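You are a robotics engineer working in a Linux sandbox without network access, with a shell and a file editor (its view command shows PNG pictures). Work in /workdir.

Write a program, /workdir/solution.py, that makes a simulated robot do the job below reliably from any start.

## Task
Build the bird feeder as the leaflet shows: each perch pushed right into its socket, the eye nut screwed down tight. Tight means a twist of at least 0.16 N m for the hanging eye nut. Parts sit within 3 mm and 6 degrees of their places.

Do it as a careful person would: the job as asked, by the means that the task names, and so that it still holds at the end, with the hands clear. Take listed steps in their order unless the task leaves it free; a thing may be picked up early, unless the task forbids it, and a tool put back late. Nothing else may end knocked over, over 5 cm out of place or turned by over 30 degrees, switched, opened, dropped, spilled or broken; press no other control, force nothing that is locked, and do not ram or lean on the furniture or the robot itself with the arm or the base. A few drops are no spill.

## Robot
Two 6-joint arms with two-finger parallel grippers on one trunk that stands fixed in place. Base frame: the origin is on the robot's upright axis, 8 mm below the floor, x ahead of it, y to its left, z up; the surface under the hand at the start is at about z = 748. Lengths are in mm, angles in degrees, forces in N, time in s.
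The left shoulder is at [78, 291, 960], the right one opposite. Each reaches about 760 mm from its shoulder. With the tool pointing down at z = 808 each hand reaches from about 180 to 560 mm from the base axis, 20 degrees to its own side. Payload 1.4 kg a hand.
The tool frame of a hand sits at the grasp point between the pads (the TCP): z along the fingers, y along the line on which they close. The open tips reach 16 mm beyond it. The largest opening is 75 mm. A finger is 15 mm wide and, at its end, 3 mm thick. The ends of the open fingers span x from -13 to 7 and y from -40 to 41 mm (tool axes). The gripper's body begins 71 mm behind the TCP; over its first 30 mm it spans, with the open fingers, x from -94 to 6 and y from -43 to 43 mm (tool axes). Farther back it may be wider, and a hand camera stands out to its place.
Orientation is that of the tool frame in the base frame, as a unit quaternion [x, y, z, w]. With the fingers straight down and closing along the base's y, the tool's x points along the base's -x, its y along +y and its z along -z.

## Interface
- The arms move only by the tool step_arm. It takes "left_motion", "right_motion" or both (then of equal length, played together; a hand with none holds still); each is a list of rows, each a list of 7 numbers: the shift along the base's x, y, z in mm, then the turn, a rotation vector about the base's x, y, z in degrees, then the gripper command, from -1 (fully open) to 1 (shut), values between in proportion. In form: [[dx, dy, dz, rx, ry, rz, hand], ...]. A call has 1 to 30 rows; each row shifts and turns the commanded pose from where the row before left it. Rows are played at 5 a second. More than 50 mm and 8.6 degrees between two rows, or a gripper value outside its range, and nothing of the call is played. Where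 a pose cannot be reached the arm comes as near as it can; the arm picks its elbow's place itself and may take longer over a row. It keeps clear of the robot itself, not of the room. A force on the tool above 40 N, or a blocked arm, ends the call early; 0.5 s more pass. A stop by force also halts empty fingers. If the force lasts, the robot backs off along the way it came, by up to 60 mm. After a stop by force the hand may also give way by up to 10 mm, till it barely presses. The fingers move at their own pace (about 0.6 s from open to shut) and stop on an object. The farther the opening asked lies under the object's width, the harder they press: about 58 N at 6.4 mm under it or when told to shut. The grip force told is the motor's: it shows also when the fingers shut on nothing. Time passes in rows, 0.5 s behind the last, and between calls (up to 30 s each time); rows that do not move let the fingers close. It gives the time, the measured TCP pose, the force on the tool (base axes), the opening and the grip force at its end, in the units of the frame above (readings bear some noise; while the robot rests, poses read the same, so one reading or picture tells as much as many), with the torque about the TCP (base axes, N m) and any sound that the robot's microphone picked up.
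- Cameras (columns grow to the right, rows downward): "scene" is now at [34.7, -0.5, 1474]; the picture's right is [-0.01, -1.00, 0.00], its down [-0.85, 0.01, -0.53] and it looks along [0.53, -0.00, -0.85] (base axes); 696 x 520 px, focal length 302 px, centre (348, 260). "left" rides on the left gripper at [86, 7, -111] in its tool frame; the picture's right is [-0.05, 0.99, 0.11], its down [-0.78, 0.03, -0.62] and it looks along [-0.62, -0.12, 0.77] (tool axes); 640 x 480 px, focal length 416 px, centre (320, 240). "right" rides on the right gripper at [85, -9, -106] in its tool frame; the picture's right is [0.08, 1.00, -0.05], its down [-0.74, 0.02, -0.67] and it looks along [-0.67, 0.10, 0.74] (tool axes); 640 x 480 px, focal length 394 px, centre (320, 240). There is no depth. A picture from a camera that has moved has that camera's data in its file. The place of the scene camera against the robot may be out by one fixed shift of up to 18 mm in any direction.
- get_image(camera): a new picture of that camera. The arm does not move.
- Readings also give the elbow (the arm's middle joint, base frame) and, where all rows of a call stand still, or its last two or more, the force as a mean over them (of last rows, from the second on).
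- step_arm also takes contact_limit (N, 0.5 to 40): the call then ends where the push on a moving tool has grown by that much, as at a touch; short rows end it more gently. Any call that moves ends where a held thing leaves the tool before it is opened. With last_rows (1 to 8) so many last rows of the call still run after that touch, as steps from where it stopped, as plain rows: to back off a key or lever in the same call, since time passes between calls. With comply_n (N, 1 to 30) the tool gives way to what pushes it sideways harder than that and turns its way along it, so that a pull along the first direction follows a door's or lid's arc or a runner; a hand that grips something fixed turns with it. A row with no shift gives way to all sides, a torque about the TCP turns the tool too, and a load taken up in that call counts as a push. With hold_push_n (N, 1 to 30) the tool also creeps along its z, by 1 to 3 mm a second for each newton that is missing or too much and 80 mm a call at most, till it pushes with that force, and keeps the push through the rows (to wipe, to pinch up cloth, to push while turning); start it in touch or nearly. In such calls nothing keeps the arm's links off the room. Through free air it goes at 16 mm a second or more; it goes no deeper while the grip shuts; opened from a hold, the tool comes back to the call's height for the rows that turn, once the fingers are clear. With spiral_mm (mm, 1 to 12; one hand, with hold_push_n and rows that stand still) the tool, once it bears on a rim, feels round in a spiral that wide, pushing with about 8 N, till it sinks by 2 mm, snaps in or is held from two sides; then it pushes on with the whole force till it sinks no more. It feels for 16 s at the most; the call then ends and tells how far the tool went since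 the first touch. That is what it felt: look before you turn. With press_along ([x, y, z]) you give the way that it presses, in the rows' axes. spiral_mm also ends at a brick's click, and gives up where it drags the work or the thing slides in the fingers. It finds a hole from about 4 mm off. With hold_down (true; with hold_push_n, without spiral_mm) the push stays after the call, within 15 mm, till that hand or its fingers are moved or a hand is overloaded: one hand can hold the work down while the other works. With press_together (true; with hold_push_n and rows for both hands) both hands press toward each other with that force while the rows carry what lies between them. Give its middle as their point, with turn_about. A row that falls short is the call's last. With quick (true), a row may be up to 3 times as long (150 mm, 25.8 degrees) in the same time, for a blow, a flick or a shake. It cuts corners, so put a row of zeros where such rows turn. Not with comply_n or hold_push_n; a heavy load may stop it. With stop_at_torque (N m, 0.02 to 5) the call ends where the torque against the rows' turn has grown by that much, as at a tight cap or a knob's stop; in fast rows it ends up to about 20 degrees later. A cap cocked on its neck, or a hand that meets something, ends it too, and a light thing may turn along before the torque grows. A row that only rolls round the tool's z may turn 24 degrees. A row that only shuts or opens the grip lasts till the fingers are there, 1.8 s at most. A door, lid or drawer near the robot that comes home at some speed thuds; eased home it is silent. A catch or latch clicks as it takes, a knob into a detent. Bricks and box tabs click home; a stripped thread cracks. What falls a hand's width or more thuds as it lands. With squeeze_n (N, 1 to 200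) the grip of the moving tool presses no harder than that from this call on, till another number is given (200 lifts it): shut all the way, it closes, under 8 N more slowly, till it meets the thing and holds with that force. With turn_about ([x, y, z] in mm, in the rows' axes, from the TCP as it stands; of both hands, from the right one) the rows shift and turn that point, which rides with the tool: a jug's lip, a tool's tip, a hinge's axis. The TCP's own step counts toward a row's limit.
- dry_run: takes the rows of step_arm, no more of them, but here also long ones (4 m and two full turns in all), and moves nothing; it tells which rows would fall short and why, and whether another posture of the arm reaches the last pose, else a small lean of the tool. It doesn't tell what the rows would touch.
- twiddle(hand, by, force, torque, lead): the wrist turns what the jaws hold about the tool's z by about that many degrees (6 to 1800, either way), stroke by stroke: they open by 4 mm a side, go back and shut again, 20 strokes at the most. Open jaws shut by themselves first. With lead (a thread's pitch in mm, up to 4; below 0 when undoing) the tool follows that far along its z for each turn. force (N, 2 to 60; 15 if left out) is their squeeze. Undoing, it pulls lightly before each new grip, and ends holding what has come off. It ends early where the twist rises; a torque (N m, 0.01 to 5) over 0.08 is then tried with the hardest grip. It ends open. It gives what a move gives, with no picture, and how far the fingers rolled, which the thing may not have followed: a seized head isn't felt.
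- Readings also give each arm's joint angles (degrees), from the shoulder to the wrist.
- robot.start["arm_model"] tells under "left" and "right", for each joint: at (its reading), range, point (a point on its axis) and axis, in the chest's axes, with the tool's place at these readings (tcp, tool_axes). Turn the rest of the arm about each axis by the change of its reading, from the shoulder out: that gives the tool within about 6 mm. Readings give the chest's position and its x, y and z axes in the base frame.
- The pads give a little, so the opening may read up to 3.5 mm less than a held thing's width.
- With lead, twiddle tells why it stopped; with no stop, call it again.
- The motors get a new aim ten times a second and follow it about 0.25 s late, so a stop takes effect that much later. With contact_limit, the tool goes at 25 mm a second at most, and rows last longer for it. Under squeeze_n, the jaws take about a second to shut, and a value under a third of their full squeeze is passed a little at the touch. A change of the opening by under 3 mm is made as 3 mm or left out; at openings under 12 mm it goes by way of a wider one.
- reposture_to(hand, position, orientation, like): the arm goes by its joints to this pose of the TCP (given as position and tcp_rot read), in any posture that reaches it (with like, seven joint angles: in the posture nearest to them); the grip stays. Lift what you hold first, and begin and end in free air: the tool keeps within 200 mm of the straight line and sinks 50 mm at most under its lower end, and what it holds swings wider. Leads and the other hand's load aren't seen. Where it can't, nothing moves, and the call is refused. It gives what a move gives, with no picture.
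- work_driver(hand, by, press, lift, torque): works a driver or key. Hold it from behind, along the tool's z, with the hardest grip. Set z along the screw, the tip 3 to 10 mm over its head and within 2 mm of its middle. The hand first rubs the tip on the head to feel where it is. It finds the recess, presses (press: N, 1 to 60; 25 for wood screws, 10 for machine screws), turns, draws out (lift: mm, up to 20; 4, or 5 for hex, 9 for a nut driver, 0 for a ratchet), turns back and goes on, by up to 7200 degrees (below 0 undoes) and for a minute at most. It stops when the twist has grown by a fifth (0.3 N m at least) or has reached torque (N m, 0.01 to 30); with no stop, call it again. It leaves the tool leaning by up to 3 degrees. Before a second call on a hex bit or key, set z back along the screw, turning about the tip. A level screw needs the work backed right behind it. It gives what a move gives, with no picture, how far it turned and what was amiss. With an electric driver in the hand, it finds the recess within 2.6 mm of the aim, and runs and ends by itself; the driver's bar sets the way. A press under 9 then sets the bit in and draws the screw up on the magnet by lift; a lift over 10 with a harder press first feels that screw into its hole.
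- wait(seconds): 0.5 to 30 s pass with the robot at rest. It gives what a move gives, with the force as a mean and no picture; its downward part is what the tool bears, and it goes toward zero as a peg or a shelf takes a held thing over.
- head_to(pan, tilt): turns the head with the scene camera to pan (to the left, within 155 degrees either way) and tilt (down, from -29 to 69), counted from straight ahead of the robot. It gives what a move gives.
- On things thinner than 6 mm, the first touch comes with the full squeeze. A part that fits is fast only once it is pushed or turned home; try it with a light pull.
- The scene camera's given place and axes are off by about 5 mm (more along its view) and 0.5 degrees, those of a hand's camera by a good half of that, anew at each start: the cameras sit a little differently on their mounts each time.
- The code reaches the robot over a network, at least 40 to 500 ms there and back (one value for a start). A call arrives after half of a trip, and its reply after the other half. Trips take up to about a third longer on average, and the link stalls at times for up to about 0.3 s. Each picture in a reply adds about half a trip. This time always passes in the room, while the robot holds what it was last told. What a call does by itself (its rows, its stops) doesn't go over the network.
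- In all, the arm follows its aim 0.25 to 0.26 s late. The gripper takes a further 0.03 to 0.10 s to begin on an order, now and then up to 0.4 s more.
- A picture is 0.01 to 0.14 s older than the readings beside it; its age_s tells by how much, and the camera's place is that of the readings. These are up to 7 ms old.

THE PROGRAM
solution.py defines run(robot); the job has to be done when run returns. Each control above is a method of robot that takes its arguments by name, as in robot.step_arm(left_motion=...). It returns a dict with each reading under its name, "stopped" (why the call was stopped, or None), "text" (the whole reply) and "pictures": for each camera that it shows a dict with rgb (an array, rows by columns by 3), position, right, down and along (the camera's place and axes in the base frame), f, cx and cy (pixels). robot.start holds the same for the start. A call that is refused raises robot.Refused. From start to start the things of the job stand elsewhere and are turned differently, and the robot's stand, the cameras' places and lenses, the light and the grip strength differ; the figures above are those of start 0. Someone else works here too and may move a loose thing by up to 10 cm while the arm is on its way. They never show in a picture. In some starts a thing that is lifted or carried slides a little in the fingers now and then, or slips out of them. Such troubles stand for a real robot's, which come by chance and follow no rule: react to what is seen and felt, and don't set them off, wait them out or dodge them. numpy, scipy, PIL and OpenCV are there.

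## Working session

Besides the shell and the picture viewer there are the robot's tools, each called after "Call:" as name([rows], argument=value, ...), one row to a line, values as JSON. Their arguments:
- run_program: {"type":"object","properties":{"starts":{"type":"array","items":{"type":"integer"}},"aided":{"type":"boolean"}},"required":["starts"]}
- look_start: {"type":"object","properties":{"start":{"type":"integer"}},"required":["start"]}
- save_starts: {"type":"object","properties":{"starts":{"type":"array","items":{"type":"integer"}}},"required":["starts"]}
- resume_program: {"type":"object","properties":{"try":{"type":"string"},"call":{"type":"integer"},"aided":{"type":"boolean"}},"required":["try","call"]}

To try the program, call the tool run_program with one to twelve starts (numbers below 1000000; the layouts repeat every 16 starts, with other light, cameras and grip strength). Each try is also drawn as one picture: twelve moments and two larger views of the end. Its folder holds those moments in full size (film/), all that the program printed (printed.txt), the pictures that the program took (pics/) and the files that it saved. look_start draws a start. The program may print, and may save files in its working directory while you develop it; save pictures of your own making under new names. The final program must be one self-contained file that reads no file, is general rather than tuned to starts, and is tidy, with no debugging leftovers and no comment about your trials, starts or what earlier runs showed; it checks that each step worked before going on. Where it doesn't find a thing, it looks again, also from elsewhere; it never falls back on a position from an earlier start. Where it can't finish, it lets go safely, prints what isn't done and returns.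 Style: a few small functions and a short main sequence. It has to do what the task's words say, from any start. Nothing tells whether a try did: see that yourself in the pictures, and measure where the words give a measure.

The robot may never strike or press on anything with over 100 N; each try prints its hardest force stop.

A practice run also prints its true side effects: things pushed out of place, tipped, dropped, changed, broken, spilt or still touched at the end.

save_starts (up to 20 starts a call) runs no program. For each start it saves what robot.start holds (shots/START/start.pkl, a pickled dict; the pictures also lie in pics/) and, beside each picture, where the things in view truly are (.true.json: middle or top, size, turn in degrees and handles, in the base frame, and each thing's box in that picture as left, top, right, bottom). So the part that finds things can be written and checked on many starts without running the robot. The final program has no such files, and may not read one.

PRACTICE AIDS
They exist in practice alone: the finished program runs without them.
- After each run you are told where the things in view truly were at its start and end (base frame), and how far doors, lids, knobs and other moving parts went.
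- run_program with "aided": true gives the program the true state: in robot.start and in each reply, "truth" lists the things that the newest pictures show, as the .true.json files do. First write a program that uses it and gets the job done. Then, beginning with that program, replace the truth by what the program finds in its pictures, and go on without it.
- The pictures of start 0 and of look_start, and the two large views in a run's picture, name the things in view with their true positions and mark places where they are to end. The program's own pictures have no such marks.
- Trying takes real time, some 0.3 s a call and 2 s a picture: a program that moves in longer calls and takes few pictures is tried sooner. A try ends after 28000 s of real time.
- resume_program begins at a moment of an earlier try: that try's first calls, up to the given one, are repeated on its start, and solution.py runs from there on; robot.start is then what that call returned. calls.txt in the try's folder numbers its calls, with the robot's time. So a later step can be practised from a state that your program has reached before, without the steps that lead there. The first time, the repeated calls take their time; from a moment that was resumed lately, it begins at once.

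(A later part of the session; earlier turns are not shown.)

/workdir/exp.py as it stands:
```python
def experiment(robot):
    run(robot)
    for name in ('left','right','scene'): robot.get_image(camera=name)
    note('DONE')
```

View /workdir/runs/054_start206/film.png

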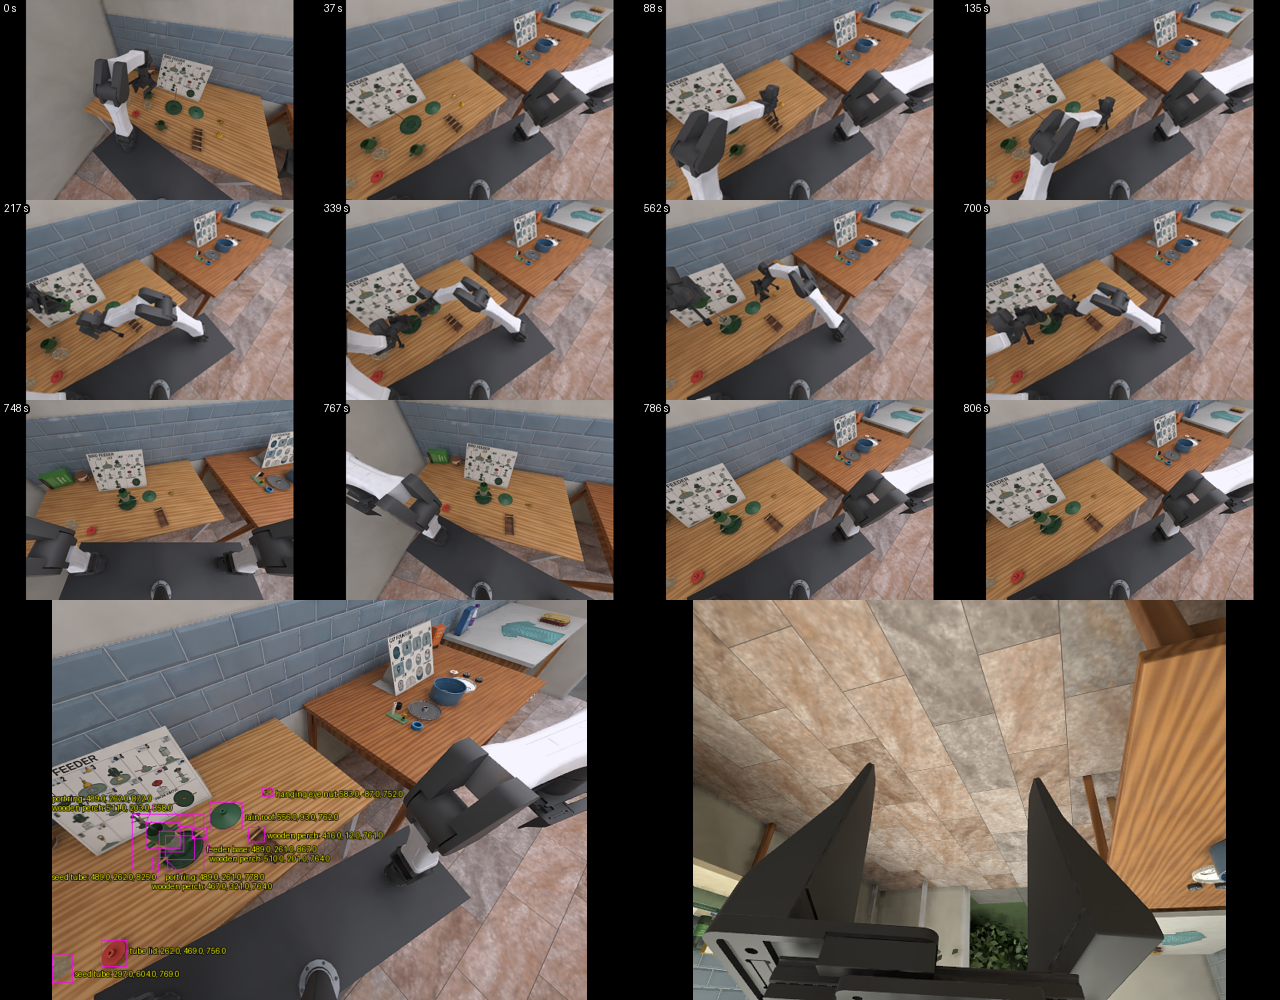

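View /workdir/runs/054_start211/film.png

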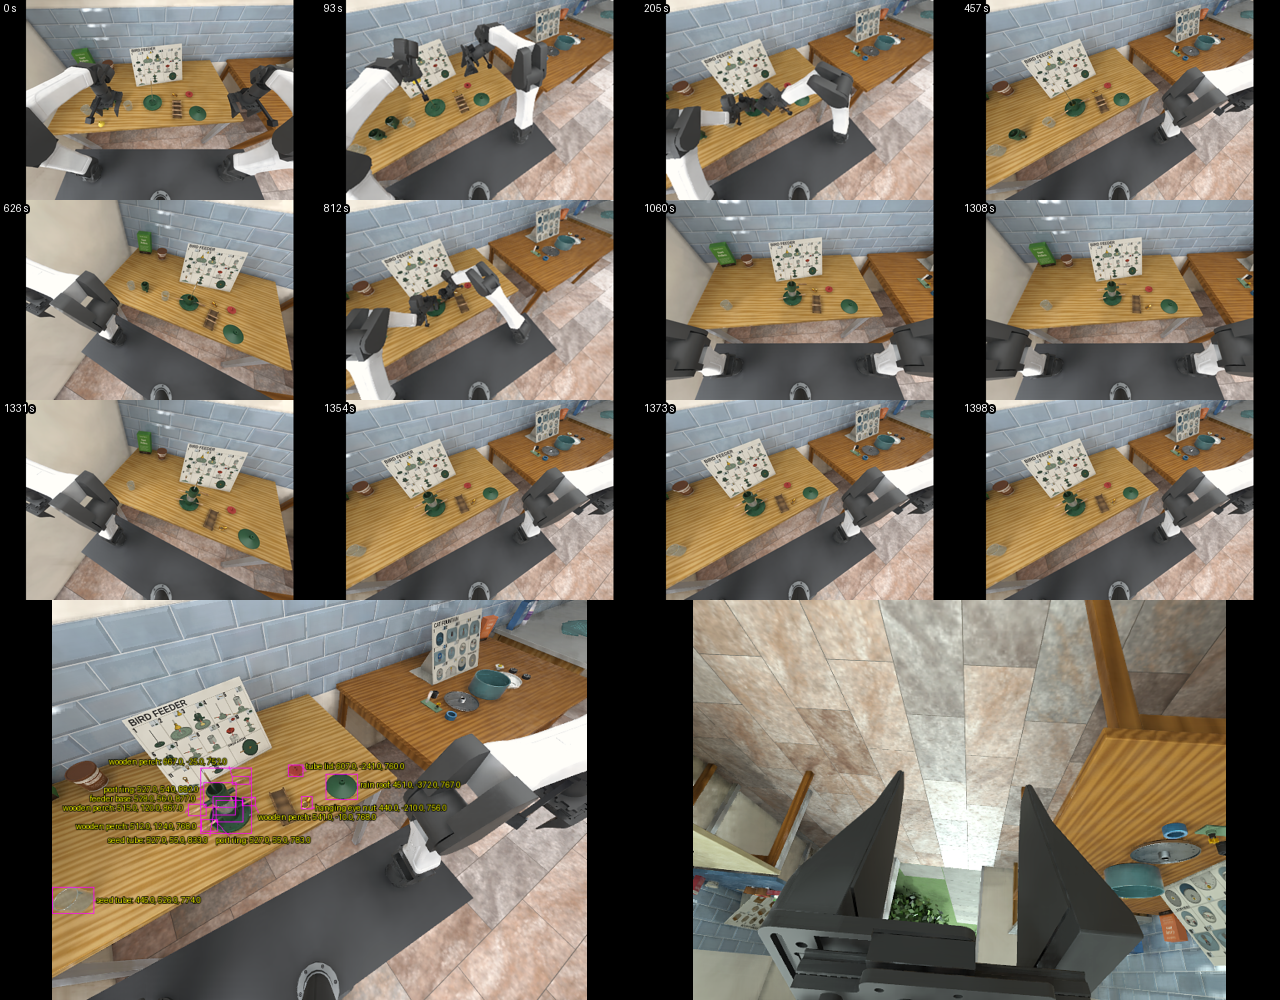

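```bash
cd /workdir && cat src/j_perch.py
```

```text
# ---------------------------------------------------------------- the perches

PERCH_SEAT, PERCH_TRAVEL = 63.7, 19.3
HOLD_DOWN, PUSHES = 12, {"ring": 12, "nut": 6}
RING_PLAY, IN_SOCKET = (0.5, 0.5, 0.2, 0.5, 0.5, 2.5), (7, 0.6, 0.6, 0, 2.5, 2.5)
DROOP = pose(-1.3 * Z, -3.5 * Y)
MOUTH_GUARD = Solid([(0, SOCKET_MOUTH + 5), (11, SOCKET_MOUTH), (11, SOCKET_MOUTH + 5)], SHAPES["ring"][2].frame).cloud(4)


def in_socket(world, ring, short=0):
    """The pose of a perch that points at the ring pose from its -x side and is so far short of its seat."""
    return ring @ pose(np.array([-PERCH_SEAT - short, 0, SOCKET_HEIGHT]) * world.scale)


def socket_stages(world, ring):
    return [raised(in_socket(world, ring, 40), 20), in_socket(world, ring, 30), in_socket(world, ring)]


def best_hold(world, arm, ring, points):
    """Score and grip for holding a ring pose away from its -x side, but so that the camera still sees that side.

    Once the rings are covered, the feeder is held at its nut."""
    grips, top = building_grips(world, "ring")[1], world.stack[-1]
    if top.kind == "nut":
        grips = raised(np.vstack(building_grips(world, "nut")[9:28]), origin(top.pose() - ring)[2])
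    grips = grips[abs(azimuth(grips[:, :3, 2])) < 145]
    scores = ease(world, arm, placing_poses([ring], grips), points, WIDE_OPEN)
    best = (np.minimum(scores, 6) * (100 - abs(abs(azimuth(grips[:, :3, 2])) - 132)) + scores).argmax()
    return scores[best], grips[best]


def plan_perch(world, ring, points):
    """Score, pushing arm, its wanted grips, the other's hold and all obstacles, for the -x socket of a ring pose."""
    plans = [(0, None, None, None, None)]
    for arm in world.arms:
        score, hold = best_hold(world, world.other(arm), ring, points)
        if score > 0:
            crowd = np.vstack([points, body_cloud(world.other(arm), [ring @ hold]),
                               apply(ring, np.vstack([CLOUDS["ring"], MOUTH_GUARD]) * world.scale)])
            grips, worth = wanted_grips(world, arm, "perch", socket_stages(world, ring), crowd)
            plans.append((min(score, worth.max(initial=0)), arm, {arm: (grips, worth)}, hold, crowd))
    return max(plans, key=lambda plan: plan[0])


def line_ease(world, line, points):
    """How easily all four perches can be pushed in if they lie along this line."""
    score = 99
    for seat, side in zip(*grid((SEATS[2], SEATS[4]), (0, 180))):
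        if score > 0:
            score = min(score, plan_perch(world, on_rod(world, seat) @ spin(Z, line + side - world.line), points)[0])
    return score


def choose_line(world):
    """Settles along which line the perches will lie, and makes room for the hands if there is none."""
    lines = np.arange(0, 180, 10)
    for attempt in range(8):
        scores = np.array([line_ease(world, line, scenery(world, *world.loose("cone"))) for line in lines])
        world.line = lines[(scores * (4 + (np.roll(scores, 1) > 0) + (np.roll(scores, -1) > 0))).argmax()]
        note("LINE", world.line, scores.round().astype(int))
        if scores.max() > 2 / (1 + attempt) and plan_strokes(world, origin(on_rod(world, SEATS[-1])))[0] > 4:
            return
        make_room(world)
    raise Trouble("there is no room for the perches")


def make_room(world):
    """Drags the base to where both arms reach it, or else shifts the part that is nearest to it."""
    base = world.stack[0]
    here, shifts = origin(base.pose()) * (1, 1, 0), box(np.arange(-100, 101, 10), np.arange(-100, 101, 10), [0])
    gaps = cKDTree(scenery(world, *world.stack)[:, :2]).query(np.linspace(here + 0 * shifts, here + shifts, 6)[..., :2])[0]
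    ranges = np.max([norm((here + shifts - origin(arm.mount))[:, :2], axis=1) for arm in world.arms], 0)
    costs = np.maximum(ranges, 660) + 0.1 * norm(shifts, axis=1) + 9 * np.maximum(95 - gaps[1:].min(0), 0)
    costs += 9 * np.maximum(((here + shifts + Z) @ world.area.T).max(1), 0)
    if len(world.stack) == 1 and costs.min() < costs[len(costs) // 2] - 20:
        drag_base(world, shifts[costs.argmin()])
    else:
        clear_round(world, base, 240)


def drag_base(world, shift):
    base, grips = world.stack[0], building_grips(world, "base").reshape(-1, 4, 4)
    goal = pose(shift) @ base.pose()
    wanted = {arm: (grips, taking_ease(world, arm, base, goal, grips)) for arm in world.arms}
    score, arm, grip = best_grip(world, base, base.pose(), wanted)
    if score <= 0:
        raise Trouble("the base cannot be taken")
    note("DRAG", shift, score, arm.name)
    grasp(world, arm, base, grip)
    tool = pose(shift) @ arm.pose()
    bear(world, {arm: 3 * unit(shift)}, 2)
    glide(world, arm, tool, pace=6)
    bear(world, {arm: 0}, 2)
    note("dragged", difference(goal, base.pose()))
    release(world, arm, pose(np.r_[origin(base.pose())[:2], world.level]))
    look(world, arm)


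def claim(world, perch, mine, theirs):
    """High for a perch that is easy to take with my grips and hard to take with the other arm's."""
    own, other = (best_grip(world, perch, perch.pose(), wanted)[0] for wanted in (mine, theirs))
    return 3 * min(own, 3) + 0.2 * own - min(other, 5)


def ring_of(world, socket):
    return world.stack[2 if socket < 2 else 4]


def facing(world, socket):
    """The pose of a ring, turned so that this one of the four sockets lies on its -x side."""
    return ring_of(world, socket).pose() @ spin(Z, 180 * socket)


def shortfall(world, socket, perch):
    """By how much a perch stands farther out of a socket than it should."""
    return -(inv(in_socket(world, facing(world, socket))) @ perch.pose())[0, 3]


def perches_in(world, socket):
    return [part for part in world.parts if part.parent is ring_of(world, socket) and shortfall(world, socket, part) > -PERCH_SEAT]


def offer_perch(world, socket, arm, wanted, crowd):
    """Brings a loose perch before a socket, sees from the side how it is held, and tells how it is turned."""
    holder = world.other(arm)
    perch = max(world.loose("perch"), key=lambda perch: claim(world, perch, wanted, {holder: wanted[arm]}))
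    grip = fetch(world, perch, wanted)[1]
    stages = socket_stages(world, facing(world, socket))
    turn = best_turn(world, arm, stages, grip, crowd)
    attend(world, arm, origin(stages[-1]), placing_poses(stages, turn @ inv(perch.local())))
    perch.loosen((5, 0, 0, 0, 0, 0))
    watch(world, arm)
    before = in_socket(world, facing(world, socket), PERCH_TRAVEL + 12) @ turn
    check_room(world, arm, before, crowd, 3)
    glide(world, arm, carrying(arm, before), 8)
    perch.loosen((3, 0, 0, 0, 0, 0))
    watch(world, arm)
    return turn


def retake_perch(world, socket, arm, wanted, perch):
    """Takes hold of a perch that sticks in its socket, and tells how it is turned."""
    score, _, grip = best_grip(world, perch, perch.pose(), wanted)
    if score <= 0:
        raise Trouble("a perch cannot be taken again")
    grasp(world, arm, perch, grip)
    local = inv(in_socket(world, facing(world, socket))) @ perch.pose()
    return max(TURNS["perch"], key=lambda turn: (turn * local).sum())


def push_home(world, socket, arm, turn):
    """Slides the perch down its socket and pushes it firmly home, shaking it so that it doesn't jam."""
    holder, way, push = world.other(arm), facing(world, socket)[:3, 0], PUSHES[world.stack[-1].kind]
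    bear(world, {arm: 2 * way, holder: -6 * Z - 3 * way}, 3)
    glide(world, arm, carrying(arm, in_socket(world, facing(world, socket)) @ turn), 4)
    note("slid", origin(inv(in_socket(world, facing(world, socket))) @ arm.load.pose()))
    for _ in range(3):
        bear(world, {arm: push * way, holder: -HOLD_DOWN * Z - push * way}, 20, arm)
        note("pushed", origin(inv(in_socket(world, facing(world, socket))) @ arm.load.pose()), norm(arm.force))
        bear(world, {arm: 0, holder: 0})
        note("relaxed", origin(inv(in_socket(world, facing(world, socket))) @ arm.load.pose()))
        if shortfall(world, socket, arm.load) < 1:
            break


def measure_perch(world, socket, perch):
    """Looks from the side, with one hand and if in doubt the other, how deep a perch sits. Tells whether that showed."""
    ring, readings = ring_of(world, socket), []
    world.stack[0].scatter(2)
    ring.loosen(RING_PLAY)
    for arm in sorted(world.arms, key=lambda arm: origin(arm.mount) @ facing(world, socket)[:3, 0]):
        stand_by(world, arm, origin(perch.pose()), azimuth(perch.pose()[:3, 0]))
        view = world.view(arm)
        seek_stack(world, [view])
        perch.put(ring, in_socket(world, facing(world, socket)) @ DROOP, IN_SOCKET)
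        before, share = world.belief.state(), fit_all(view, [perch])[perch] or 0
        note("PERCHED", shortfall(world, socket, perch), azimuth(ring.pose()[:3, 0]), share and agreement(view, perch, view.edges(perch)))
        if share > 0.7 and agreement(view, perch, view.edges(perch)) > 0.53 and shortfall(world, socket, perch) > -2.5:
            readings.append(shortfall(world, socket, perch))
            if readings[-1] < 1.5:
                return True
        world.belief.restore(before)
    perch.put(ring, in_socket(world, facing(world, socket), min(readings, default=0)) @ DROOP, (2, *IN_SOCKET[1:]))
    return bool(readings)


def turn_ring(world, ring, turn):
    """Turns a ring on the rod by so many degrees, or by as much of that as is safe in one go."""
    grips, turn = building_grips(world, "ring").reshape(-1, 4, 4), spin(Z, np.clip(turn, -15, 15))
    score, arm, grip = best_grip(world, ring, ring.pose(), {arm: (grips, 12) for arm in world.arms})
    if score <= 0:
        raise Trouble("a ring cannot be turned")
    make_way(world, world.other(arm), body_cloud(arm, placing_poses([ring.pose()], grip)))
    clasp(world, arm, ring, grip, 25)
    glide(world, arm, ring.pose() @ turn @ inv(ring.pose()) @ arm.pose())
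    ring.put(world.stack[0], ring.pose() @ turn, RING_PLAY)
    let_go(world, arm, "ring")
    look(world, arm)


def fit_perch(world, socket):
    """Pushes a perch into a socket while the other hand holds the top of the stack against the push."""
    ring, top, begun = ring_of(world, socket), world.stack[-1], perches_in(world, socket)
    score, arm, wanted, hold, crowd = plan_perch(world, facing(world, socket), scenery(world, ring, top, *begun))
    if score <= 0:
        askew = wrap(world.line - azimuth(ring.pose()[:3, 0]), 180)
        if ring is top and abs(askew) > 4:
            turn_ring(world, ring, askew)
        elif ring is top:
            make_room(world)
        raise Trouble("there is no room to push a perch in")
    note("PERCH", socket, score, arm.name)
    turn = retake_perch(world, socket, arm, wanted, *begun) if begun else offer_perch(world, socket, arm, wanted, crowd)
    perch, holder = arm.load, world.other(arm)
    clasp(world, holder, top, inv(top.pose()) @ facing(world, socket) @ hold, 40)
    world.stack[0].scatter(0.5)
    ring.loosen(RING_PLAY)
    watch(world, arm)
    if not begun:
        enter(world, arm, lambda: in_socket(world, facing(world, socket), PERCH_TRAVEL - 1) @ turn,
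              turn[0, :3] * PERCH_HALF * world.scale, facing(world, socket)[:3, 0])
    push_home(world, socket, arm, turn)
    release(world, arm, in_socket(world, facing(world, socket)) @ DROOP, ring, IN_SOCKET)
    let_go(world, holder, top.kind)
    if not measure_perch(world, socket, perch) and not begun:
        raise Trouble("a perch cannot be made out and has to be felt for")
    if shortfall(world, socket, perch) > 1.5 + 0.5 * world.retries:
        raise Trouble("a perch is not home")


def look_across(world, bearing):
    """Pictures of the feeder from both hands, taken across a bearing."""
    for arm in world.arms:
        stand_by(world, arm, origin(world.stack[3].pose()), bearing)
    return [world.view(arm) for arm in world.arms]


def find_turn(world):
    """Sees from the perches how far the feeder has turned along with the nut."""
    base, perches = world.stack[0], [part for part in world.parts if part.kind == "perch"]
    views = look_across(world, world.line)
    seek(views, [base, world.stack[-2]], base.scatter, (1, 8))
    place, before = base.pose(), world.belief.state()

    def trial(turn):
        world.belief.restore(before)
        base.put(world.table, place @ spin(Z, turn), (0.7, 0.7, 0.5, 0.1, 0.1, 8))
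        return sum((share or 0) ** 3 for view in views for share in fit_all(view, perches).values())

    if trial(0) < 2.5 and trial(max(range(-90, 90, 18), key=trial)) < 1:
        raise Trouble("the perches cannot be made out")
    note("TURN", azimuth(world.stack[2].pose()[:3, 0]))


def check_perch(world, socket):
    """Pushes a perch in again if it has worked loose, or if it cannot be made out at a second look."""
    for perch in perches_in(world, socket):
        seen = measure_perch(world, socket, perch)
        if not seen and not world.retries:
            raise Trouble("the perch cannot be made out")
        if seen and shortfall(world, socket, perch) < 1.9 + 0.2 * world.retries:
            return
    fit_perch(world, socket)


def true_up(world):
    """Turns the upper ring until its perches are seen to lie over the lower ones."""
    lower, upper = world.stack[2], world.stack[4]
    for attempt in range(5):
        views = look_across(world, world.line + 60)
        for ring in (lower, upper):
            ring.loosen((0, 0, 0, 0, 0, 3))
        seek_stack(world, views)
        for view in views:
            fit_all(view, [part for part in world.parts if part.kind == "perch"])
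        error = wrap(azimuth(lower.pose()[:3, 0]) - azimuth(upper.pose()[:3, 0]), 180)
        note("TRUE UP", error)
        if abs(error) < 2 + 0.3 * attempt + world.retries:
            return
        turn_ring(world, upper, error)
    raise Trouble("the perches are not in one line")
```

```bash
cd /workdir && cp tmp/loader.py solution.py && cp tmp/exp_full.py exp.py && cat src/h_handling.py
```

```text
# ---------------------------------------------------------------- taking and placing parts

# How a part is held: the fingertips' height, how much higher they may be at full stretch, how deep they reach past
# its axis, its width, the jaws' opening around it, its weight, and how far the fingers lean while it is built in.
Hold = namedtuple("Hold", "height headroom depth width opening weight pitches", defaults=[(46, 52, 55, 58, 61, 64)])
HOLDS = {
    "base": Hold(35, 0, 11, 6, 30, 0, (58, 61, 64)),
    "cone": Hold(20.5, 8, 11, 15, 35, 0.3),
    "ring": Hold(32, 8, 15, 58, 75, 1.6),
    "tube": Hold(28, 11, 15, 58, 75, 0.45),
    "lid": Hold(13.5, 3.5, 10, 18, 38, 0.5),
    "roof": Hold(23, 5, 11, 23, 43, 0.8),
    "nut": Hold(3.5, 0, 8, 20, 62, 0.6, (60, 68, 76)),
    "perch": Hold(0, 0, 6.5, 8, 19, 0.05, (16, 24, 32, 40)),
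}
# The turns of a part that make no difference to its place.
TURNS = {kind: spin(Z, np.arange(0, 360, 10)) for kind in SHAPES} | {
    "ring": spin(Z, (0, 180)), "perch": (spin(X, np.arange(0, 360, 15))[:, None] @ spin(Z, (0, 180))).reshape(-1, 4, 4)}
# The height, tilt and roll with which parts can rest on the table.
STANCES = {"nut": [(13.9, 106, 0)], "perch": [(4, 0, 0)], "cone": [(0, 0, 0), (20.1, 112, 0)],
           "tube": [(0, 0, 0), (28.9, 90, 0)], "ring": [(0, 0, 0), (28.8, 90, -22), (28.8, 90, 22)]}
IN_HAND = np.array([1.3, 1.3, 1.3, 2.5, 2.5, 2.5])


def backed(tools, length):
    return tools @ slide(Z, -length)


def raised(tools, height):
    return slide(Z, height) @ tools


def poised(kind, tools):
    """The tool poses from which the last stretch to these grips begins."""
    if kind != "perch":
        return backed(tools, 22)
    return pose(17 * unit(Z - tools[..., 2:3, 1] * tools[..., :3, 1])) @ tools


def carrying(arm, place):
    """The tool pose at which the arm's load is at this place."""
    return place @ inv(arm.load.local())


def crossing(heading, pitch, height, depth):
    """Tool poses whose fingers cross a part's z axis at this height and end so deep behind it."""
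    return slide(Z, height) @ aimed(heading, pitch) @ slide(Z, depth - 16)


def upright_grips(heading, pitch, height, depth):
    """Like crossing, for the height of the fingers' lowest corner."""
    return crossing(heading, pitch, height + depth * abs(np.cos(pitch * RAD)) + 5.5 * abs(np.sin(pitch * RAD)), depth)


def building_grips(world, kind):
    """Tool poses in a part's frame: a row for each of its turns, a column for each style of grip."""
    height, depth = HOLDS[kind].height * world.scale, HOLDS[kind].depth
    offset, pitch = grid({"ring": np.arange(-90, 90, 10), "perch": (-15, -10, -4, 4)}.get(kind, [0]), HOLDS[kind].pitches)
    if kind == "perch":
        return TURNS[kind][:, None] @ slide(X, offset) @ crossing(0, pitch, height, depth)
    return TURNS[kind][:, None] @ (crossing if kind == "nut" else upright_grips)(offset, pitch, height, depth)


def carrying_grips(world, part, stretch):
    """Tool poses in the frame of a part that is only to be shifted; with stretch they reach farther but are less sure."""
    if part.kind == "nut":
        heading, pitch = grid((-15, 0, 15, 75, 105, 165, 180, 195, 255, 285) if stretch else (90, 270), (0, 20, 35, 45, 50))
        middle = slide(Y, (-22 + 14 * abs(np.sin(heading * RAD))) * world.scale)
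        return inv(stances(world, "nut")[0]) @ middle @ upright_grips(heading, pitch, 1, 8)
    if part.kind == "perch":
        return crossing(*grid((-22, 0, 22, 158, 180, 202) if stretch > 1 else (0, 180), range(0, 61 if stretch else 41, 10)), 0, 7)
    hold = HOLDS[part.kind]
    pitches = (-112, -90, -55, -40, 40, 52, 62, 90, 112) if tipped(part) else (0, 20, 40, 52, *range(56, 68, 1 if stretch else 4))
    height, depth = hold.height + stretch * hold.headroom, hold.depth + stretch * (6 - hold.depth)
    return upright_grips(*grid(np.arange(0, 360, 10), pitches), height * world.scale, depth)


def stances(world, kind):
    """The poses in which a part can rest on the table at its origin: the usual one, then those after a fall."""
    heights, tilts, rolls = np.transpose(STANCES.get(kind, [(0, 0, 0)]))
    return slide(Z, heights * world.scale) @ spin(X, tilts) @ spin(Z, rolls)


def tipped(part):
    return part.pose()[2, 2] < 0.7


def scenery(world, *ignore):
    """Points on everything but the arms and the ignored parts."""
    return np.vstack([part.cloud() for part in world.parts if part not in ignore] + [world.fixtures])


def suited(world, part, place, grips):
    """The grips for a part at this place: on a perch that lies on the table they are shallower."""
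    low = part.kind == "perch" and origin(place)[2] < world.level + 9
    return backed(grips, low * 5.6 / np.maximum(-(place @ grips)[:, 2, 2], 0.6))


def taking_ease(world, arm, part, place, grips):
    tools, points = place @ suited(world, part, place, grips), scenery(world, part)
    if part.kind == "ring" and place[2, 2] < 0.7:
        points = np.vstack([points] + [apply(place, socket.cloud(4) * world.scale) for socket in SHAPES["ring"][1:]])
    stages = [tools, poised(part.kind, tools), backed(tools, 70), raised(tools, 45)]
    return ease(world, arm, stages, points, HOLDS[part.kind].opening)


def placing_poses(stages, grips):
    """The tool poses that take a part through its stages and then leave it."""
    return [stage @ grips for stage in stages] + [backed(stages[-1] @ grips, 70)]


def wanted_grips(world, arm, kind, stages, points):
    """The grips with which an arm can take a part through these stages, and how easily."""
    grips = building_grips(world, kind)
    worth = ease(world, arm, placing_poses(stages, grips.reshape(-1, 4, 4)), points, HOLDS[kind].opening)
    worth = worth.reshape(len(grips), -1).max(0)
    return grips[:, worth > 0].reshape(-1, 4, 4), np.tile(worth[worth > 0], len(grips))


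def best_turn(world, arm, stages, grip, points):
    """The turn of the load with which it goes through its stages most easily."""
    turns = TURNS[arm.load.kind]
    return turns[ease(world, arm, placing_poses(stages, turns @ grip), points, HOLDS[arm.load.kind].opening).argmax()]


def best_grip(world, part, place, wanted):
    """Score, arm and grip for taking a part from a place. wanted gives each arm's grips and their worth."""
    best = 0, None, None
    for arm, (grips, worth) in wanted.items():
        if len(grips):
            taking = taking_ease(world, arm, part, place, grips)
            score = np.minimum(taking, worth) + 0.1 * (taking + worth) * (np.minimum(taking, worth) > 0)
            score *= world.whims(len(score))
            if score.max() > best[0]:
                best = score.max(), arm, suited(world, part, place, grips)[score.argmax()]
    return best


def free_places(world, part, count):
    """Some poses in which the part could lie on the table, well away from everything else."""
    spots = box(np.arange(240, 700, 10), np.arange(-500, 501, 10), [0])
    radius = np.ptp(CLOUDS[part.kind], axis=0).max() / 2
    gaps = cKDTree(scenery(world, part)[:, :2]).query(spots[:, :2])[0] - radius
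    spots = spots[(gaps > 22) & (((spots + Z) @ world.area.T).max(1) < -radius / 2)]
    if not len(spots):
        return []
    places = world.table.pose() @ pose(world.rng.choice(spots, count), np.outer(world.rng.uniform(0, 360, count), Z))
    return places @ world.rng.choice(stances(world, part.kind)[:None if tipped(part) else 1], count)


def confirm(world, arm, part, parts):
    """Fits the parts to a new picture, and makes sure of the one that is about to be taken."""
    view, before = world.view(arm), world.belief.state()
    if (fit_all(view, parts)[part] or 0) < 0.72 and part.parent is world.table:
        world.belief.restore(before)
        share = seek([view], [part], lambda doubt: part.scatter(doubt, doubt), (1, 9))
        if share < 0.55 + 0.14 * (part.kind == "perch") / (1 + world.retries):
            world.lose(part)
            detect(view, part, 1.8)
            glide(world, arm, raised(arm.pose(), 30))
            raise Trouble(f"the {part.kind} is not where it was")


def poise(world, arm, part, grip):
    """Goes to where the last stretch to a grip begins, and anew if the part is then not seen midway before the jaws."""
    for attempt in range(3):
        if attempt:
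            glide(world, arm, backed(arm.pose(), 20))
        settle(world, arm, poised(part.kind, part.pose() @ grip), 3)
        confirm(world, arm, part, [part])
        note("poised", (inv(arm.pose()) @ part.pose() @ grip)[1, 3])
        if abs((inv(arm.pose()) @ part.pose() @ grip)[1, 3]) < 5:
            break


def clasp(world, arm, part, grip, squeeze):
    """Shuts the jaws on a part; grip is the tool's pose in the part's frame."""
    arm.grip, loose = HOLDS[part.kind].opening, part in world.loose()
    travel(world, arm, arm.solve(backed(part.pose() @ grip, 70))[0])
    if loose and part.kind == "perch":
        part.lay(part.pose(), 2)
    elif loose:
        part.scatter(2, 4)
    confirm(world, arm, part, world.parts)
    poise(world, arm, part, grip)
    reached = settle(world, arm, part.pose() @ grip) < 4.5
    if reached:
        on_table = apply(arm.pose(), FINGER[0].corners)[:, 2].min() < world.level + 3
        if on_table:
            bear(world, {arm: -2 * Z}, 2)
        set_jaws(world, arm, 0, squeeze_n=squeeze)
        if on_table:
            bear(world, {arm: 0}, 2)
    note("grip", part.kind, arm.opening, difference(part.pose() @ grip, arm.pose()))
    if not reached or arm.opening < HOLDS[part.kind].width * world.scale - 4:
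        let_go(world, arm, part.kind)
        if loose or reached and part not in world.stack:
            world.lose(part)
        raise Trouble(f"the jaws missed the {part.kind}")


def let_go(world, arm, kind):
    arm.lag.carry(0)
    bear(world, {arm: 0}, 3)
    set_jaws(world, arm, HOLDS[kind].opening)
    glide(world, arm, backed(arm.pose(), 70))


def grasp(world, arm, part, grip):
    """Takes hold of a part in order to move it."""
    tool = part.pose() @ grip
    make_way(world, world.other(arm), body_cloud(arm, [tool, backed(tool, 70), raised(tool, 45)]))
    clasp(world, arm, part, grip, 40 if part.kind == "perch" else 25)
    part.put(arm, part.pose(), IN_HAND)
    arm.load = part
    arm.lag.carry(HOLDS[part.kind].weight)
    centre_load(arm)


def lift(world, arm):
    """Draws the load out of a socket, up off the rod, or just clear of the table."""
    offset = origin(arm.load.pose()) - world.stack[0].point(0, 0, ROD_TOP + 25)
    if arm.load.kind == "perch" and norm(offset[:2]) < 95 and origin(arm.load.pose())[2] > world.level + 12:
        glide(world, arm, slide(unit(offset * (1, 1, 0)), 100 - norm(offset[:2])) @ arm.pose(), 4)
    if offset[2] < 0:
        glide(world, arm, raised(arm.pose(), -offset[2] if norm(offset[:2]) < 25 else 45))


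def centre_load(arm):
    """Tells the belief that jaws which shut across their load keep its axis in the plane midway between them."""
    local, axis = arm.load.local(), X if arm.load.kind == "perch" else Z
    points = np.outer(origin(inv(local)) @ axis + np.array([-30, 30]), axis)
    jacobian = np.zeros((2, len(arm.belief.mean)))
    jacobian[:, arm.load.index] = np.c_[[local[1, :3]] * 2, np.cross(points, local[1, :3]) * RAD]
    if abs(local[1, :3] @ axis) < 0.7:
        arm.belief.observe(jacobian, -apply(local, points)[:, 1], (1, 1))


def release(world, arm, place, parent=None, spread=None):
    """Lets go of the load, which is then at about this place, on another part or on the table."""
    part, arm.load = arm.load, None
    if parent:
        part.put(parent, place, spread)
    else:
        part.lay(place, 3)
    let_go(world, arm, part.kind)


def set_down(world, arm, place, gap=0):
    """Puts the load down on the table, letting go of it at a place that is this gap above it."""
    make_way(world, world.other(arm), body_cloud(arm, [carrying(arm, place), backed(carrying(arm, place), 70)]))
    travel(world, arm, arm.solve(carrying(arm, raised(place, 45)))[0])
    look(world, arm)
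    glide(world, arm, carrying(arm, raised(place, -2)), 5)
    release(world, arm, raised(place, -gap))
    look(world, arm)


def carriers(world, part):
    """Each arm's grips for shifting a part, with their worth; nothing if the part is hemmed in or out of reach."""
    for stretch in (0, 1, 1.3):
        grips = carrying_grips(world, part, stretch)
        scores = {arm: taking_ease(world, arm, part, part.pose(), grips) for arm in world.arms}
        easiest = np.max(list(scores.values()))
        if easiest > 0:
            return {arm: (grips[score > 0], 12 * score[score > 0] / easiest) for arm, score in scores.items()}
    return {}


def relay(world, part, rating):
    """Carries a part to a place on the table that rating likes, and no farther than need be."""
    takers, plans = carriers(world, part), []
    for place in free_places(world, part, 400):
        score, arm, grip = best_grip(world, part, place, takers)
        if score > 0:
            score = min(score, rating(place), 8) * (1 + 2 * (place[2, 2] > 0.7))
            plans.append((score / (1 + norm(origin(place - part.pose())) / 200), arm, grip, place))
        if sum(plan[0] > 4 for plan in plans) > 12:
            break
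    score, arm, grip, place = max(plans, key=lambda plan: plan[0], default=[0] * 4)
    if score <= 0:
        raise Trouble(f"there is no way to shift the {part.kind}")
    note("RELAY", part.kind, score, arm.name, origin(place), azimuth(place[:3, 0]), len(plans))
    grasp(world, arm, part, grip)
    lift(world, arm)
    set_down(world, arm, place)


def clear_round(world, part, radius):
    """Shifts the nearest neighbour of a part that can be taken to beyond this radius."""
    here = origin(part.pose())
    gaps = {other: norm((other.cloud() - here)[:, :2], axis=1).min() for other in world.loose(*set(KIT) - {"perch"})}
    for other in sorted(gaps, key=gaps.get):
        if other is not part and gaps[other] < radius - 20 and carriers(world, other):
            return relay(world, other, lambda place: (norm((origin(place) - here)[:2]) - radius) / 20)


def fetch(world, part, wanted):
    """Gets a part into a hand by one of the wanted grips, by way of another place if need be."""
    for _ in range(4):
        score, arm, grip = best_grip(world, part, part.pose(), wanted)
        if score > 0:
            note("FETCH", part.kind, score, arm.name, azimuth((part.pose() @ grip)[:3, 2]), np.arccos(-grip[2, 2]) / RAD)
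            grasp(world, arm, part, grip)
            lift(world, arm)
            return arm, grip
        if carriers(world, part):
            relay(world, part, lambda place: best_grip(world, part, place, wanted)[0])
        else:
            clear_round(world, part, 130)
    raise Trouble(f"the {part.kind} cannot be taken the right way")


def follow_slip(views, perch):
    """Tries all the ways in which a perch can have slid and swung between the jaws against both pictures at once."""
    local = perch.local()
    pinch = pose(10 * Z, -azimuth(local[[0, 2], 0]) * Y)
    slips = box(np.linspace(-20, 20, 35), [0], np.linspace(-10, 10, 29), [0], np.linspace(-20, 20, 31), [0])
    steps = slips @ adjoint(inv(local) @ pinch).T / np.repeat((1, RAD), 3)
    scores = sum(view.support(perch, view.edges(perch), steps) for view in views) - 0.035 * np.log1p(slips ** 2 @ (0.1, 0, 0.4, 0, 0.2, 0))
    if scores.max() > scores[len(scores) // 2] + 0.1:
        perch.belief.mean[perch.index] += steps[scores.argmax()]
        perch.loosen(IN_HAND * min(norm(slips[scores.argmax()]) / 4, 1.5))
    note("slip", slips[scores.argmax(), ::2], scores.max(), scores[len(scores) // 2])


def watch(world, arm, doubt=0):
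    """Looks with both hands at the feeder, and at the load, which may have slid."""

    def unsettle(slip):
        arm.load.loosen(slip * IN_HAND)
        centre_load(arm)

    views = [world.view(eye) for eye in (arm, world.other(arm))]
    if not seek_stack(world, views, (doubt, 4 + doubt, 12)):
        raise Trouble("the feeder is not where it was")
    if arm.load.kind == "perch":
        follow_slip(views, arm.load)
        seek(views[::-1], [arm.load], unsettle, [0.3])
    else:
        seek(views, [arm.load], unsettle, (0.3, 2, 5))
    note("watch", world.belief.mean[arm.load.index])


def line_up(world, arm, place, lead, way):
    """Brings the load to 5 mm short of place(), until its lead point is seen to lie on the line along way."""
    for attempt in range(6):
        if settle(world, arm, carrying(arm, slide(way, -5) @ place()), 1.3) > 7:
            raise Trouble(f"the {arm.name} hand is held back")
        watch(world, arm)
        miss = apply(place(), lead) - apply(arm.load.pose(), lead)
        note("line up", miss)
        if norm(np.cross(miss, way)) < 1.2 + 0.3 * attempt:
            break


def enter(world, arm, place, lead, way, proof=0):
    """Feels the load, lead point first, into an opening that it meets at place(), and as a proof so much deeper."""

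    def advance():
        return apply(arm.load.pose(), lead) - apply(place(), lead)

    for attempt in range(5):
        line_up(world, arm, place, lead, way)
        settle(world, arm, carrying(arm, slide(way, 2.5) @ place()), tries=1)
        note("thrust", advance() @ way)
        for radius in (2, 4):
            bear(world, {arm: 2 * way}, 3)
            note("pressed", advance() @ way)
            if advance() @ way < 4:
                stir(world, arm, way, radius)
            bear(world, {arm: 0}, 2)
            note("entered", advance() @ way, advance())
            if advance() @ way > 3.3:
                watch(world, arm)
                if norm(np.cross(advance(), way)) > 7:
                    break
                if proof:
                    glide(world, arm, carrying(arm, slide(way, 7 + proof) @ place()), 4)
                    note("proof", advance() @ way)
                if advance() @ way > 2.5 + proof:
                    return
        glide(world, arm, slide(way, -6 - advance() @ way) @ arm.pose(), 4)
        watch(world, arm, 1.5 + attempt / 2)
    raise Trouble(f"the {arm.load.kind} does not go in")
```

Call:
run_program(starts=[206,211], aided=true)

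```text
start 206: the program ran to its end; ended at 1623 s after 800 calls; force stops 0; side effects: none; picture: runs/055_start206/film.png
truly, at the start (base frame, mm): feeder base middle [490.0, 262.0, 867.0], turned -67.0 degrees; seed cone middle [475.0, -114.0, 762.0], turned 105.0 degrees; port ring middle [292.0, 247.0, 773.0], turned -77.0 degrees; wooden perch middle [314.0, -20.0, 761.0], turned -71.0 degrees; wooden perch middle [348.0, -8.0, 761.0], turned -71.0 degrees; seed tube middle [370.0, 437.0, 769.0], turned 140.0 degrees; port ring middle [462.0, 500.0, 773.0], turned -22.0 degrees; wooden perch middle [382.0, 3.0, 761.0], turned -71.0 degrees; wooden perch middle [415.0, 15.0, 761.0], turned -70.0 degrees; seed tube middle [297.0, 604.0, 769.0], turned -28.0 degrees; tube lid middle [262.0, 469.0, 756.0], turned 97.0 degrees; rain roof middle [556.0, 93.0, 762.0], turned 3.0 degrees; hanging eye nut middle [583.0, -87.0, 752.0], turned 167.0 degrees; perch rest middle [365.0, -3.0, 752.0], turned -71.0 degrees; leaflet middle [727.0, 338.0, 875.0], turned -81.0 degrees
truly, at the end (base frame, mm): feeder base middle [500.0, 265.0, 867.0], turned -71.0 degrees; port ring middle [499.0, 265.0, 778.0], turned -71.0 degrees; wooden perch middle [479.0, 326.0, 857.0], turned -71.0 degrees; wooden perch middle [478.0, 325.0, 764.0], turned -70.0 degrees; seed tube middle [499.0, 265.0, 825.0], turned 90.0 degrees; port ring middle [499.0, 266.0, 872.0], turned -72.0 degrees; wooden perch middle [521.0, 205.0, 764.0], turned -70.0 degrees; wooden perch middle [518.0, 205.0, 857.0], turned 107.0 degrees; seed tube middle [499.0, 266.0, 918.0], turned -60.0 degrees; rain roof middle [500.0, 265.0, 960.0], turned -22.0 degrees; hanging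 eye nut middle [500.0, 265.0, 1000.0], turned 163.0 degrees
The feeder is built.

start 211: the program ran to its end; ended at 1811 s after 831 calls; force stops 0; side effects: none; picture: runs/055_start211/film.png
truly, at the start (base frame, mm): feeder base middle [528.0, 56.0, 877.0], turned 102.0 degrees; seed cone middle [348.0, 401.0, 766.0], turned 148.0 degrees; port ring middle [538.0, 329.0, 778.0], turned 7.0 degrees; wooden perch middle [415.0, -125.0, 763.0], turned -93.0 degrees; wooden perch middle [452.0, -127.0, 763.0], turned 87.0 degrees; seed tube middle [483.0, 235.0, 774.0], turned 26.0 degrees; port ring middle [490.0, 419.0, 778.0], turned 49.0 degrees; wooden perch middle [489.0, -129.0, 763.0], turned -93.0 degrees; wooden perch middle [527.0, -131.0, 763.0], turned -91.0 degrees; seed tube middle [445.0, 526.0, 774.0], turned -17.0 degrees; tube lid middle [607.0, -241.0, 760.0], turned -165.0 degrees; rain roof middle [435.0, -279.0, 767.0], turned 172.0 degrees; hanging eye nut middle [601.0, -124.0, 756.0], turned -21.0 degrees; perch rest middle [471.0, -128.0, 755.0], turned -93.0 degrees
truly, at the end (base frame, mm): feeder base middle [526.0, 72.0, 877.0], turned 89.0 degrees; port ring middle [525.0, 72.0, 783.0], turned -92.0 degrees; wooden perch middle [528.0, 139.0, 768.0], turned -93.0 degrees; wooden perch middle [526.0, 139.0, 866.0], turned 89.0 degrees; seed tube middle [524.0, 72.0, 832.0], turned 1.0 degrees; port ring middle [524.0, 73.0, 882.0], turned -92.0 degrees; wooden perch middle [522.0, 5.0, 768.0], turned -93.0 degrees; wooden perch middle [523.0, 6.0, 866.0], turned 89.0 degrees; rain roof middle [525.0, 72.0, 974.0], turned -110.0 degrees; hanging eye nut middle [526.0, 72.0, 1016.0], turned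 -19.0 degrees
The feeder is built.
```

```bash
cd /workdir; ls runs/054_start206 runs/054_start206/pics | head -30; ls runs/054_start206/pics | wc -l; sed -n 340,432p runs/054_start206/calls.txt | cut -c1-170
```

```text
runs/054_start206:
calls.txt
film
film.png
pics
printed.txt
solution.py

runs/054_start206/pics:
000_left.json
000_left.png
000_right.json
000_right.png
000_scene.json
000_scene.png
005_scene.json
005_scene.png
008_scene.json
008_scene.png
010_scene.json
010_scene.png
012_left.json
012_left.png
015_left.json
015_left.png
018_left.json
018_left.png
020_left.json
020_left.png
022_left.json
284
340 656.1 s step_arm
341 659.5 s step_arm
342 659.5 s get_image
343 659.6 s get_image
344 665.1 s step_arm
345 665.2 s get_image
346 665.3 s get_image
347 670.9 s step_arm
348 674.3 s step_arm
349 674.4 s get_image
350 674.5 s get_image
351 680.4 s step_arm
352 683.8 s step_arm
353 687.2 s step_arm
354 687.2 s get_image
355 687.4 s get_image
356 693.0 s step_arm
357 694.2 s step_arm
358 695.2 s step_arm
359 695.2 s get_image
360 695.4 s get_image
361 697.5 s dry_run
362 698.7 s step_arm
363 700.2 s step_arm
364 700.3 s dry_run
365 704.9 s step_arm
366 706.5 s step_arm
367 707.7 s step_arm
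368 708.9 s step_arm
369 710.9 s step_arm
370 712.0 s step_arm
371 713.2 s step_arm
372 715.2 s step_arm
373 718.4 s step_arm
374 718.5 s get_image
375 720.9 s step_arm
376 725.0 s step_arm
377 731.6 s step_arm
378 732.7 s step_arm
379 734.1 s head_to
380 734.1 s get_image
381 736.8 s head_to
382 736.9 s get_image
383 739.9 s head_to
384 740.0 s get_image
385 742.0 s step_arm
386 743.0 s step_arm
387 744.8 s step_arm
388 745.8 s step_arm
389 746.8 s step_arm
390 748.2 s head_to
391 748.3 s get_image
392 751.5 s head_to
393 751.6 s get_image
394 755.1 s head_to
395 755.2 s get_image
396 757.3 s step_arm
397 758.3 s step_arm
398 760.1 s step_arm
399 761.1 s step_arm
400 762.1 s step_arm
401 763.5 s head_to
402 763.6 s get_image
403 766.8 s head_to
404 766.9 s get_image
405 770.0 s head_to
406 770.1 s get_image
407 772.8 s step_arm
408 773.8 s step_arm
409 775.6 s step_arm
410 776.5 s step_arm
411 777.5 s step_arm
412 779.0 s head_to
413 779.0 s get_image
414 782.3 s head_to
415 782.4 s get_image
416 785.7 s head_to
417 785.8 s get_image
418 788.0 s step_arm
419 789.0 s step_arm
420 790.8 s step_arm
421 791.7 s step_arm
422 792.7 s step_arm
423 794.1 s head_to
424 794.2 s get_image
425 797.4 s head_to
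426 797.5 s get_image
427 801.0 s head_to
428 801.0 s get_image
429 803.3 s step_arm
430 804.3 s step_arm
431 805.5 s step_arm
432 806.5 s step_arm
```

```bash
cd /workdir && cat src/m_survey.py; cat src/f_world.py
```

```text
# ---------------------------------------------------------------- looking round

LOOKOUTS = [(-28, 370), (-35, 220), (5, 370), (10, 220), (35, 220)]
NEAR_LOOKOUTS = [(0, 160, 10), (-55, 220, 10)]


def scan(world, arm, standard):
    """Checks the known parts in a new picture and searches it for the missing ones."""
    view = world.view(arm)
    if world.stack:
        seek_stack(world, [view], (0, 12, 50))
    for perch in world.loose("perch"):
        perch.loosen((8, 0, 0.3, 0, 0.3, 0))
    shares = fit_all(view, world.parts)
    patches = Scan(view)
    for part in world.loose():
        presence = patches.presence(part)
        if presence is not None and shares[part] is not None and (presence < 0.15 or shares[part] < 0.6 - 0.1 * (presence > 0.5)):
            note("LOST", part.kind, presence, shares[part], origin(part.pose()))
            world.lose(part)
    for part in sorted(world.missing, key=lambda part: KIT.index(part.kind)):
        detect(view, part, standard)


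def survey(world, thorough):
    """Looks with the head, then with the hands from above: everywhere, or until nothing is missing."""
    for standard in (1.85, 1.65, 1.45):
        for arm in world.arms:
            hover(world, arm)
        for pan in (0, 28, -28):
            world.call("head_to", pan=pan, tilt=56)
            scan(world, None, standard)
        for arm in world.arms:
            for lookout in LOOKOUTS + NEAR_LOOKOUTS:
                if thorough and lookout in LOOKOUTS or world.missing:
                    hover(world, arm, *lookout)
                    scan(world, arm, standard)
            hover(world, arm)
        if not world.missing:
            return
        thorough = False
    raise Trouble(f"a {world.missing[0].kind} is nowhere to be seen")


def map_room(world):
    """Takes the space among the parts as free table, and fences off what lies beyond it and the perches' rest."""
    centres = np.array([origin(part.pose())[:2] for part in world.parts], np.float32)
    world.area = ConvexHull(centres).equations
    frame = pose(world.level * Z, wrap(azimuth(world.grain) + 90, 180) * Z)
    spread = apply(inv(frame), scenery(world)[:-len(world.fixtures)])
    (near, right, _), (far, left, _) = spread.min(0) - (0, 250, 0), spread.max(0) + (60, 250, 0)
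    heights = np.arange(0, 241, 40)
    fence = np.vstack([box([far], np.arange(right, left, 30), heights), box(np.arange(near, far, 30), (right, left), heights)])
    perches = np.array([perch.pose() for perch in world.loose("perch")])
    yaws = azimuth(perches[:, :3, 0])
    rest = pose(np.r_[origin(perches).mean(0)[:2], world.level], (yaws[0] + np.median(wrap(yaws - yaws[0], 180))) * Z)
    world.rest = rest @ slide(X, np.median(origin(inv(rest) @ perches)[:, 0]))
    world.fixtures = np.vstack([PLATFORM, apply(frame, fence), apply(world.rest, REST)])
    world.stack = world.loose("base")
    note("ROOM", azimuth(frame[:3, 0]), world.scale, world.level)


# ---------------------------------------------------------------- the robot in its room

KIT = ["base", "roof", "ring", "ring", "lid", "cone", "tube", "tube"] + ["perch"] * 4 + ["nut"]


class World:
    """The robot's controls together with all that is known about the room."""

    def __init__(self, robot):
        self.robot, self.belief, self.rng = robot, Belief(), np.random.default_rng(0)
        self.growth = self.belief.add([0])[0]
        self.table = Frame(self.belief, None, slide(Z, 745), (0, 0, 7, 0, 0, 0))
        self.arms = [Arm(self.belief, name, robot.start) for name in ("left", "right")]
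        neck = Frame(self.belief, None, np.eye(4), (9, 9, 9, 0, 0, 0))
        self.head = Frame(self.belief, neck, camera_pose(robot.start["pictures"]["scene"]), (5, 5, 8, 0.6, 0.6, 0.6))
        self.parts, self.stack, self.retries = [], [], 0
        self.missing = [Part(self, kind, np.eye(4), np.zeros(6)) for kind in KIT]
        self.fixtures, self.rest, self.grain, self.line = PLATFORM, None, None, 90
        self.area = ConvexHull(box((420, 620), (-300, 300))).equations
        for arm in self.arms:
            fit(View(self, robot.start["pictures"][arm.name], arm.camera), arm)
        self.belief.fade([self.growth], [0.04], 0)

    @property
    def scale(self):
        return 1 + self.belief.mean[self.growth]

    @property
    def level(self):
        return origin(self.table.pose())[2]

    def other(self, arm):
        return self.arms[arm is self.arms[0]]

    def loose(self, *kinds):
        """The parts, of any kind or of these, that lie on the table."""
        return [part for part in self.parts
                if part.parent is self.table and part not in self.stack and part.kind in (kinds or SHAPES)]

    def lose(self, part):
        self.parts.remove(part)
        self.missing.append(part)

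    def whims(self, count):
        """Factors on scores that make a choice vary the more, the more often a step has failed."""
        return self.rng.uniform(1 - 0.15 * self.retries, 1, count)

    def call(self, control, **arguments):
        reply = getattr(self.robot, control)(**arguments)
        for arm in self.arms:
            arm.follow(arm.reading(reply))
            arm.opening, arm.posture = max(reply[arm.name + "_grip_width"], 0), reply[arm.name + "_joint angles"]
        return reply

    def view(self, arm=None):
        """A new picture from a hand's camera, or from the head's."""
        name = arm.name if arm else "scene"
        picture = self.robot.get_image(camera=name)["pictures"][name]
        if arm:
            arm.follow(camera_pose(picture) @ inv(arm.camera_mount))
        else:
            self.head.nominal = camera_pose(picture)
        return View(self, picture, arm.camera if arm else self.head)


def look(world, arm, parts=None):
    """Fits the parts, by default all, to a new picture and tells for each whether it was found."""
    return fit_all(world.view(arm), parts or world.parts)


def seek(views, parts, unsettle, doubts):
    """Fits parts to pictures, more widely as long as they fit badly. Gives the best share that any of them has."""
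    belief, trials = views[0].world.belief, []
    before = belief.state()
    for doubt in doubts:
        belief.restore(before)
        unsettle(doubt)
        shares = [share for view in views for share in fit_all(view, parts).values() if share is not None] or [0]
        share = np.maximum(shares, CHANCE_FIT).mean()
        trials.append((share - 0.12 - 0.03 * len(trials) if trials else max(share, 0.5), max(shares), belief.state()))
        if trials[-1][0] > 0.7:
            break
    _, share, state = max(trials, key=lambda trial: trial[0])
    belief.restore(state)
    note("seek", parts[0].kind, np.array([trial[0] for trial in trials]), "WIDE" * (state is not trials[0][2]))
    return share


def seek_stack(world, views, doubts=(0, 4, 12)):
    """Finds the feeder again, which may have been nudged, and tells whether that worked."""

    def unsettle(doubt):
        world.stack[0].scatter(doubt)
        world.stack[0].loosen((0, 0, 0, 0, 0, doubt * (len(world.stack) > 2)))
        for arm in world.arms:
            world.belief.cov[arm.play, arm.play] += np.square(min(doubt, 6) * np.array(JOINT_PLAY))

    return seek(views, world.stack, unsettle, doubts)
```

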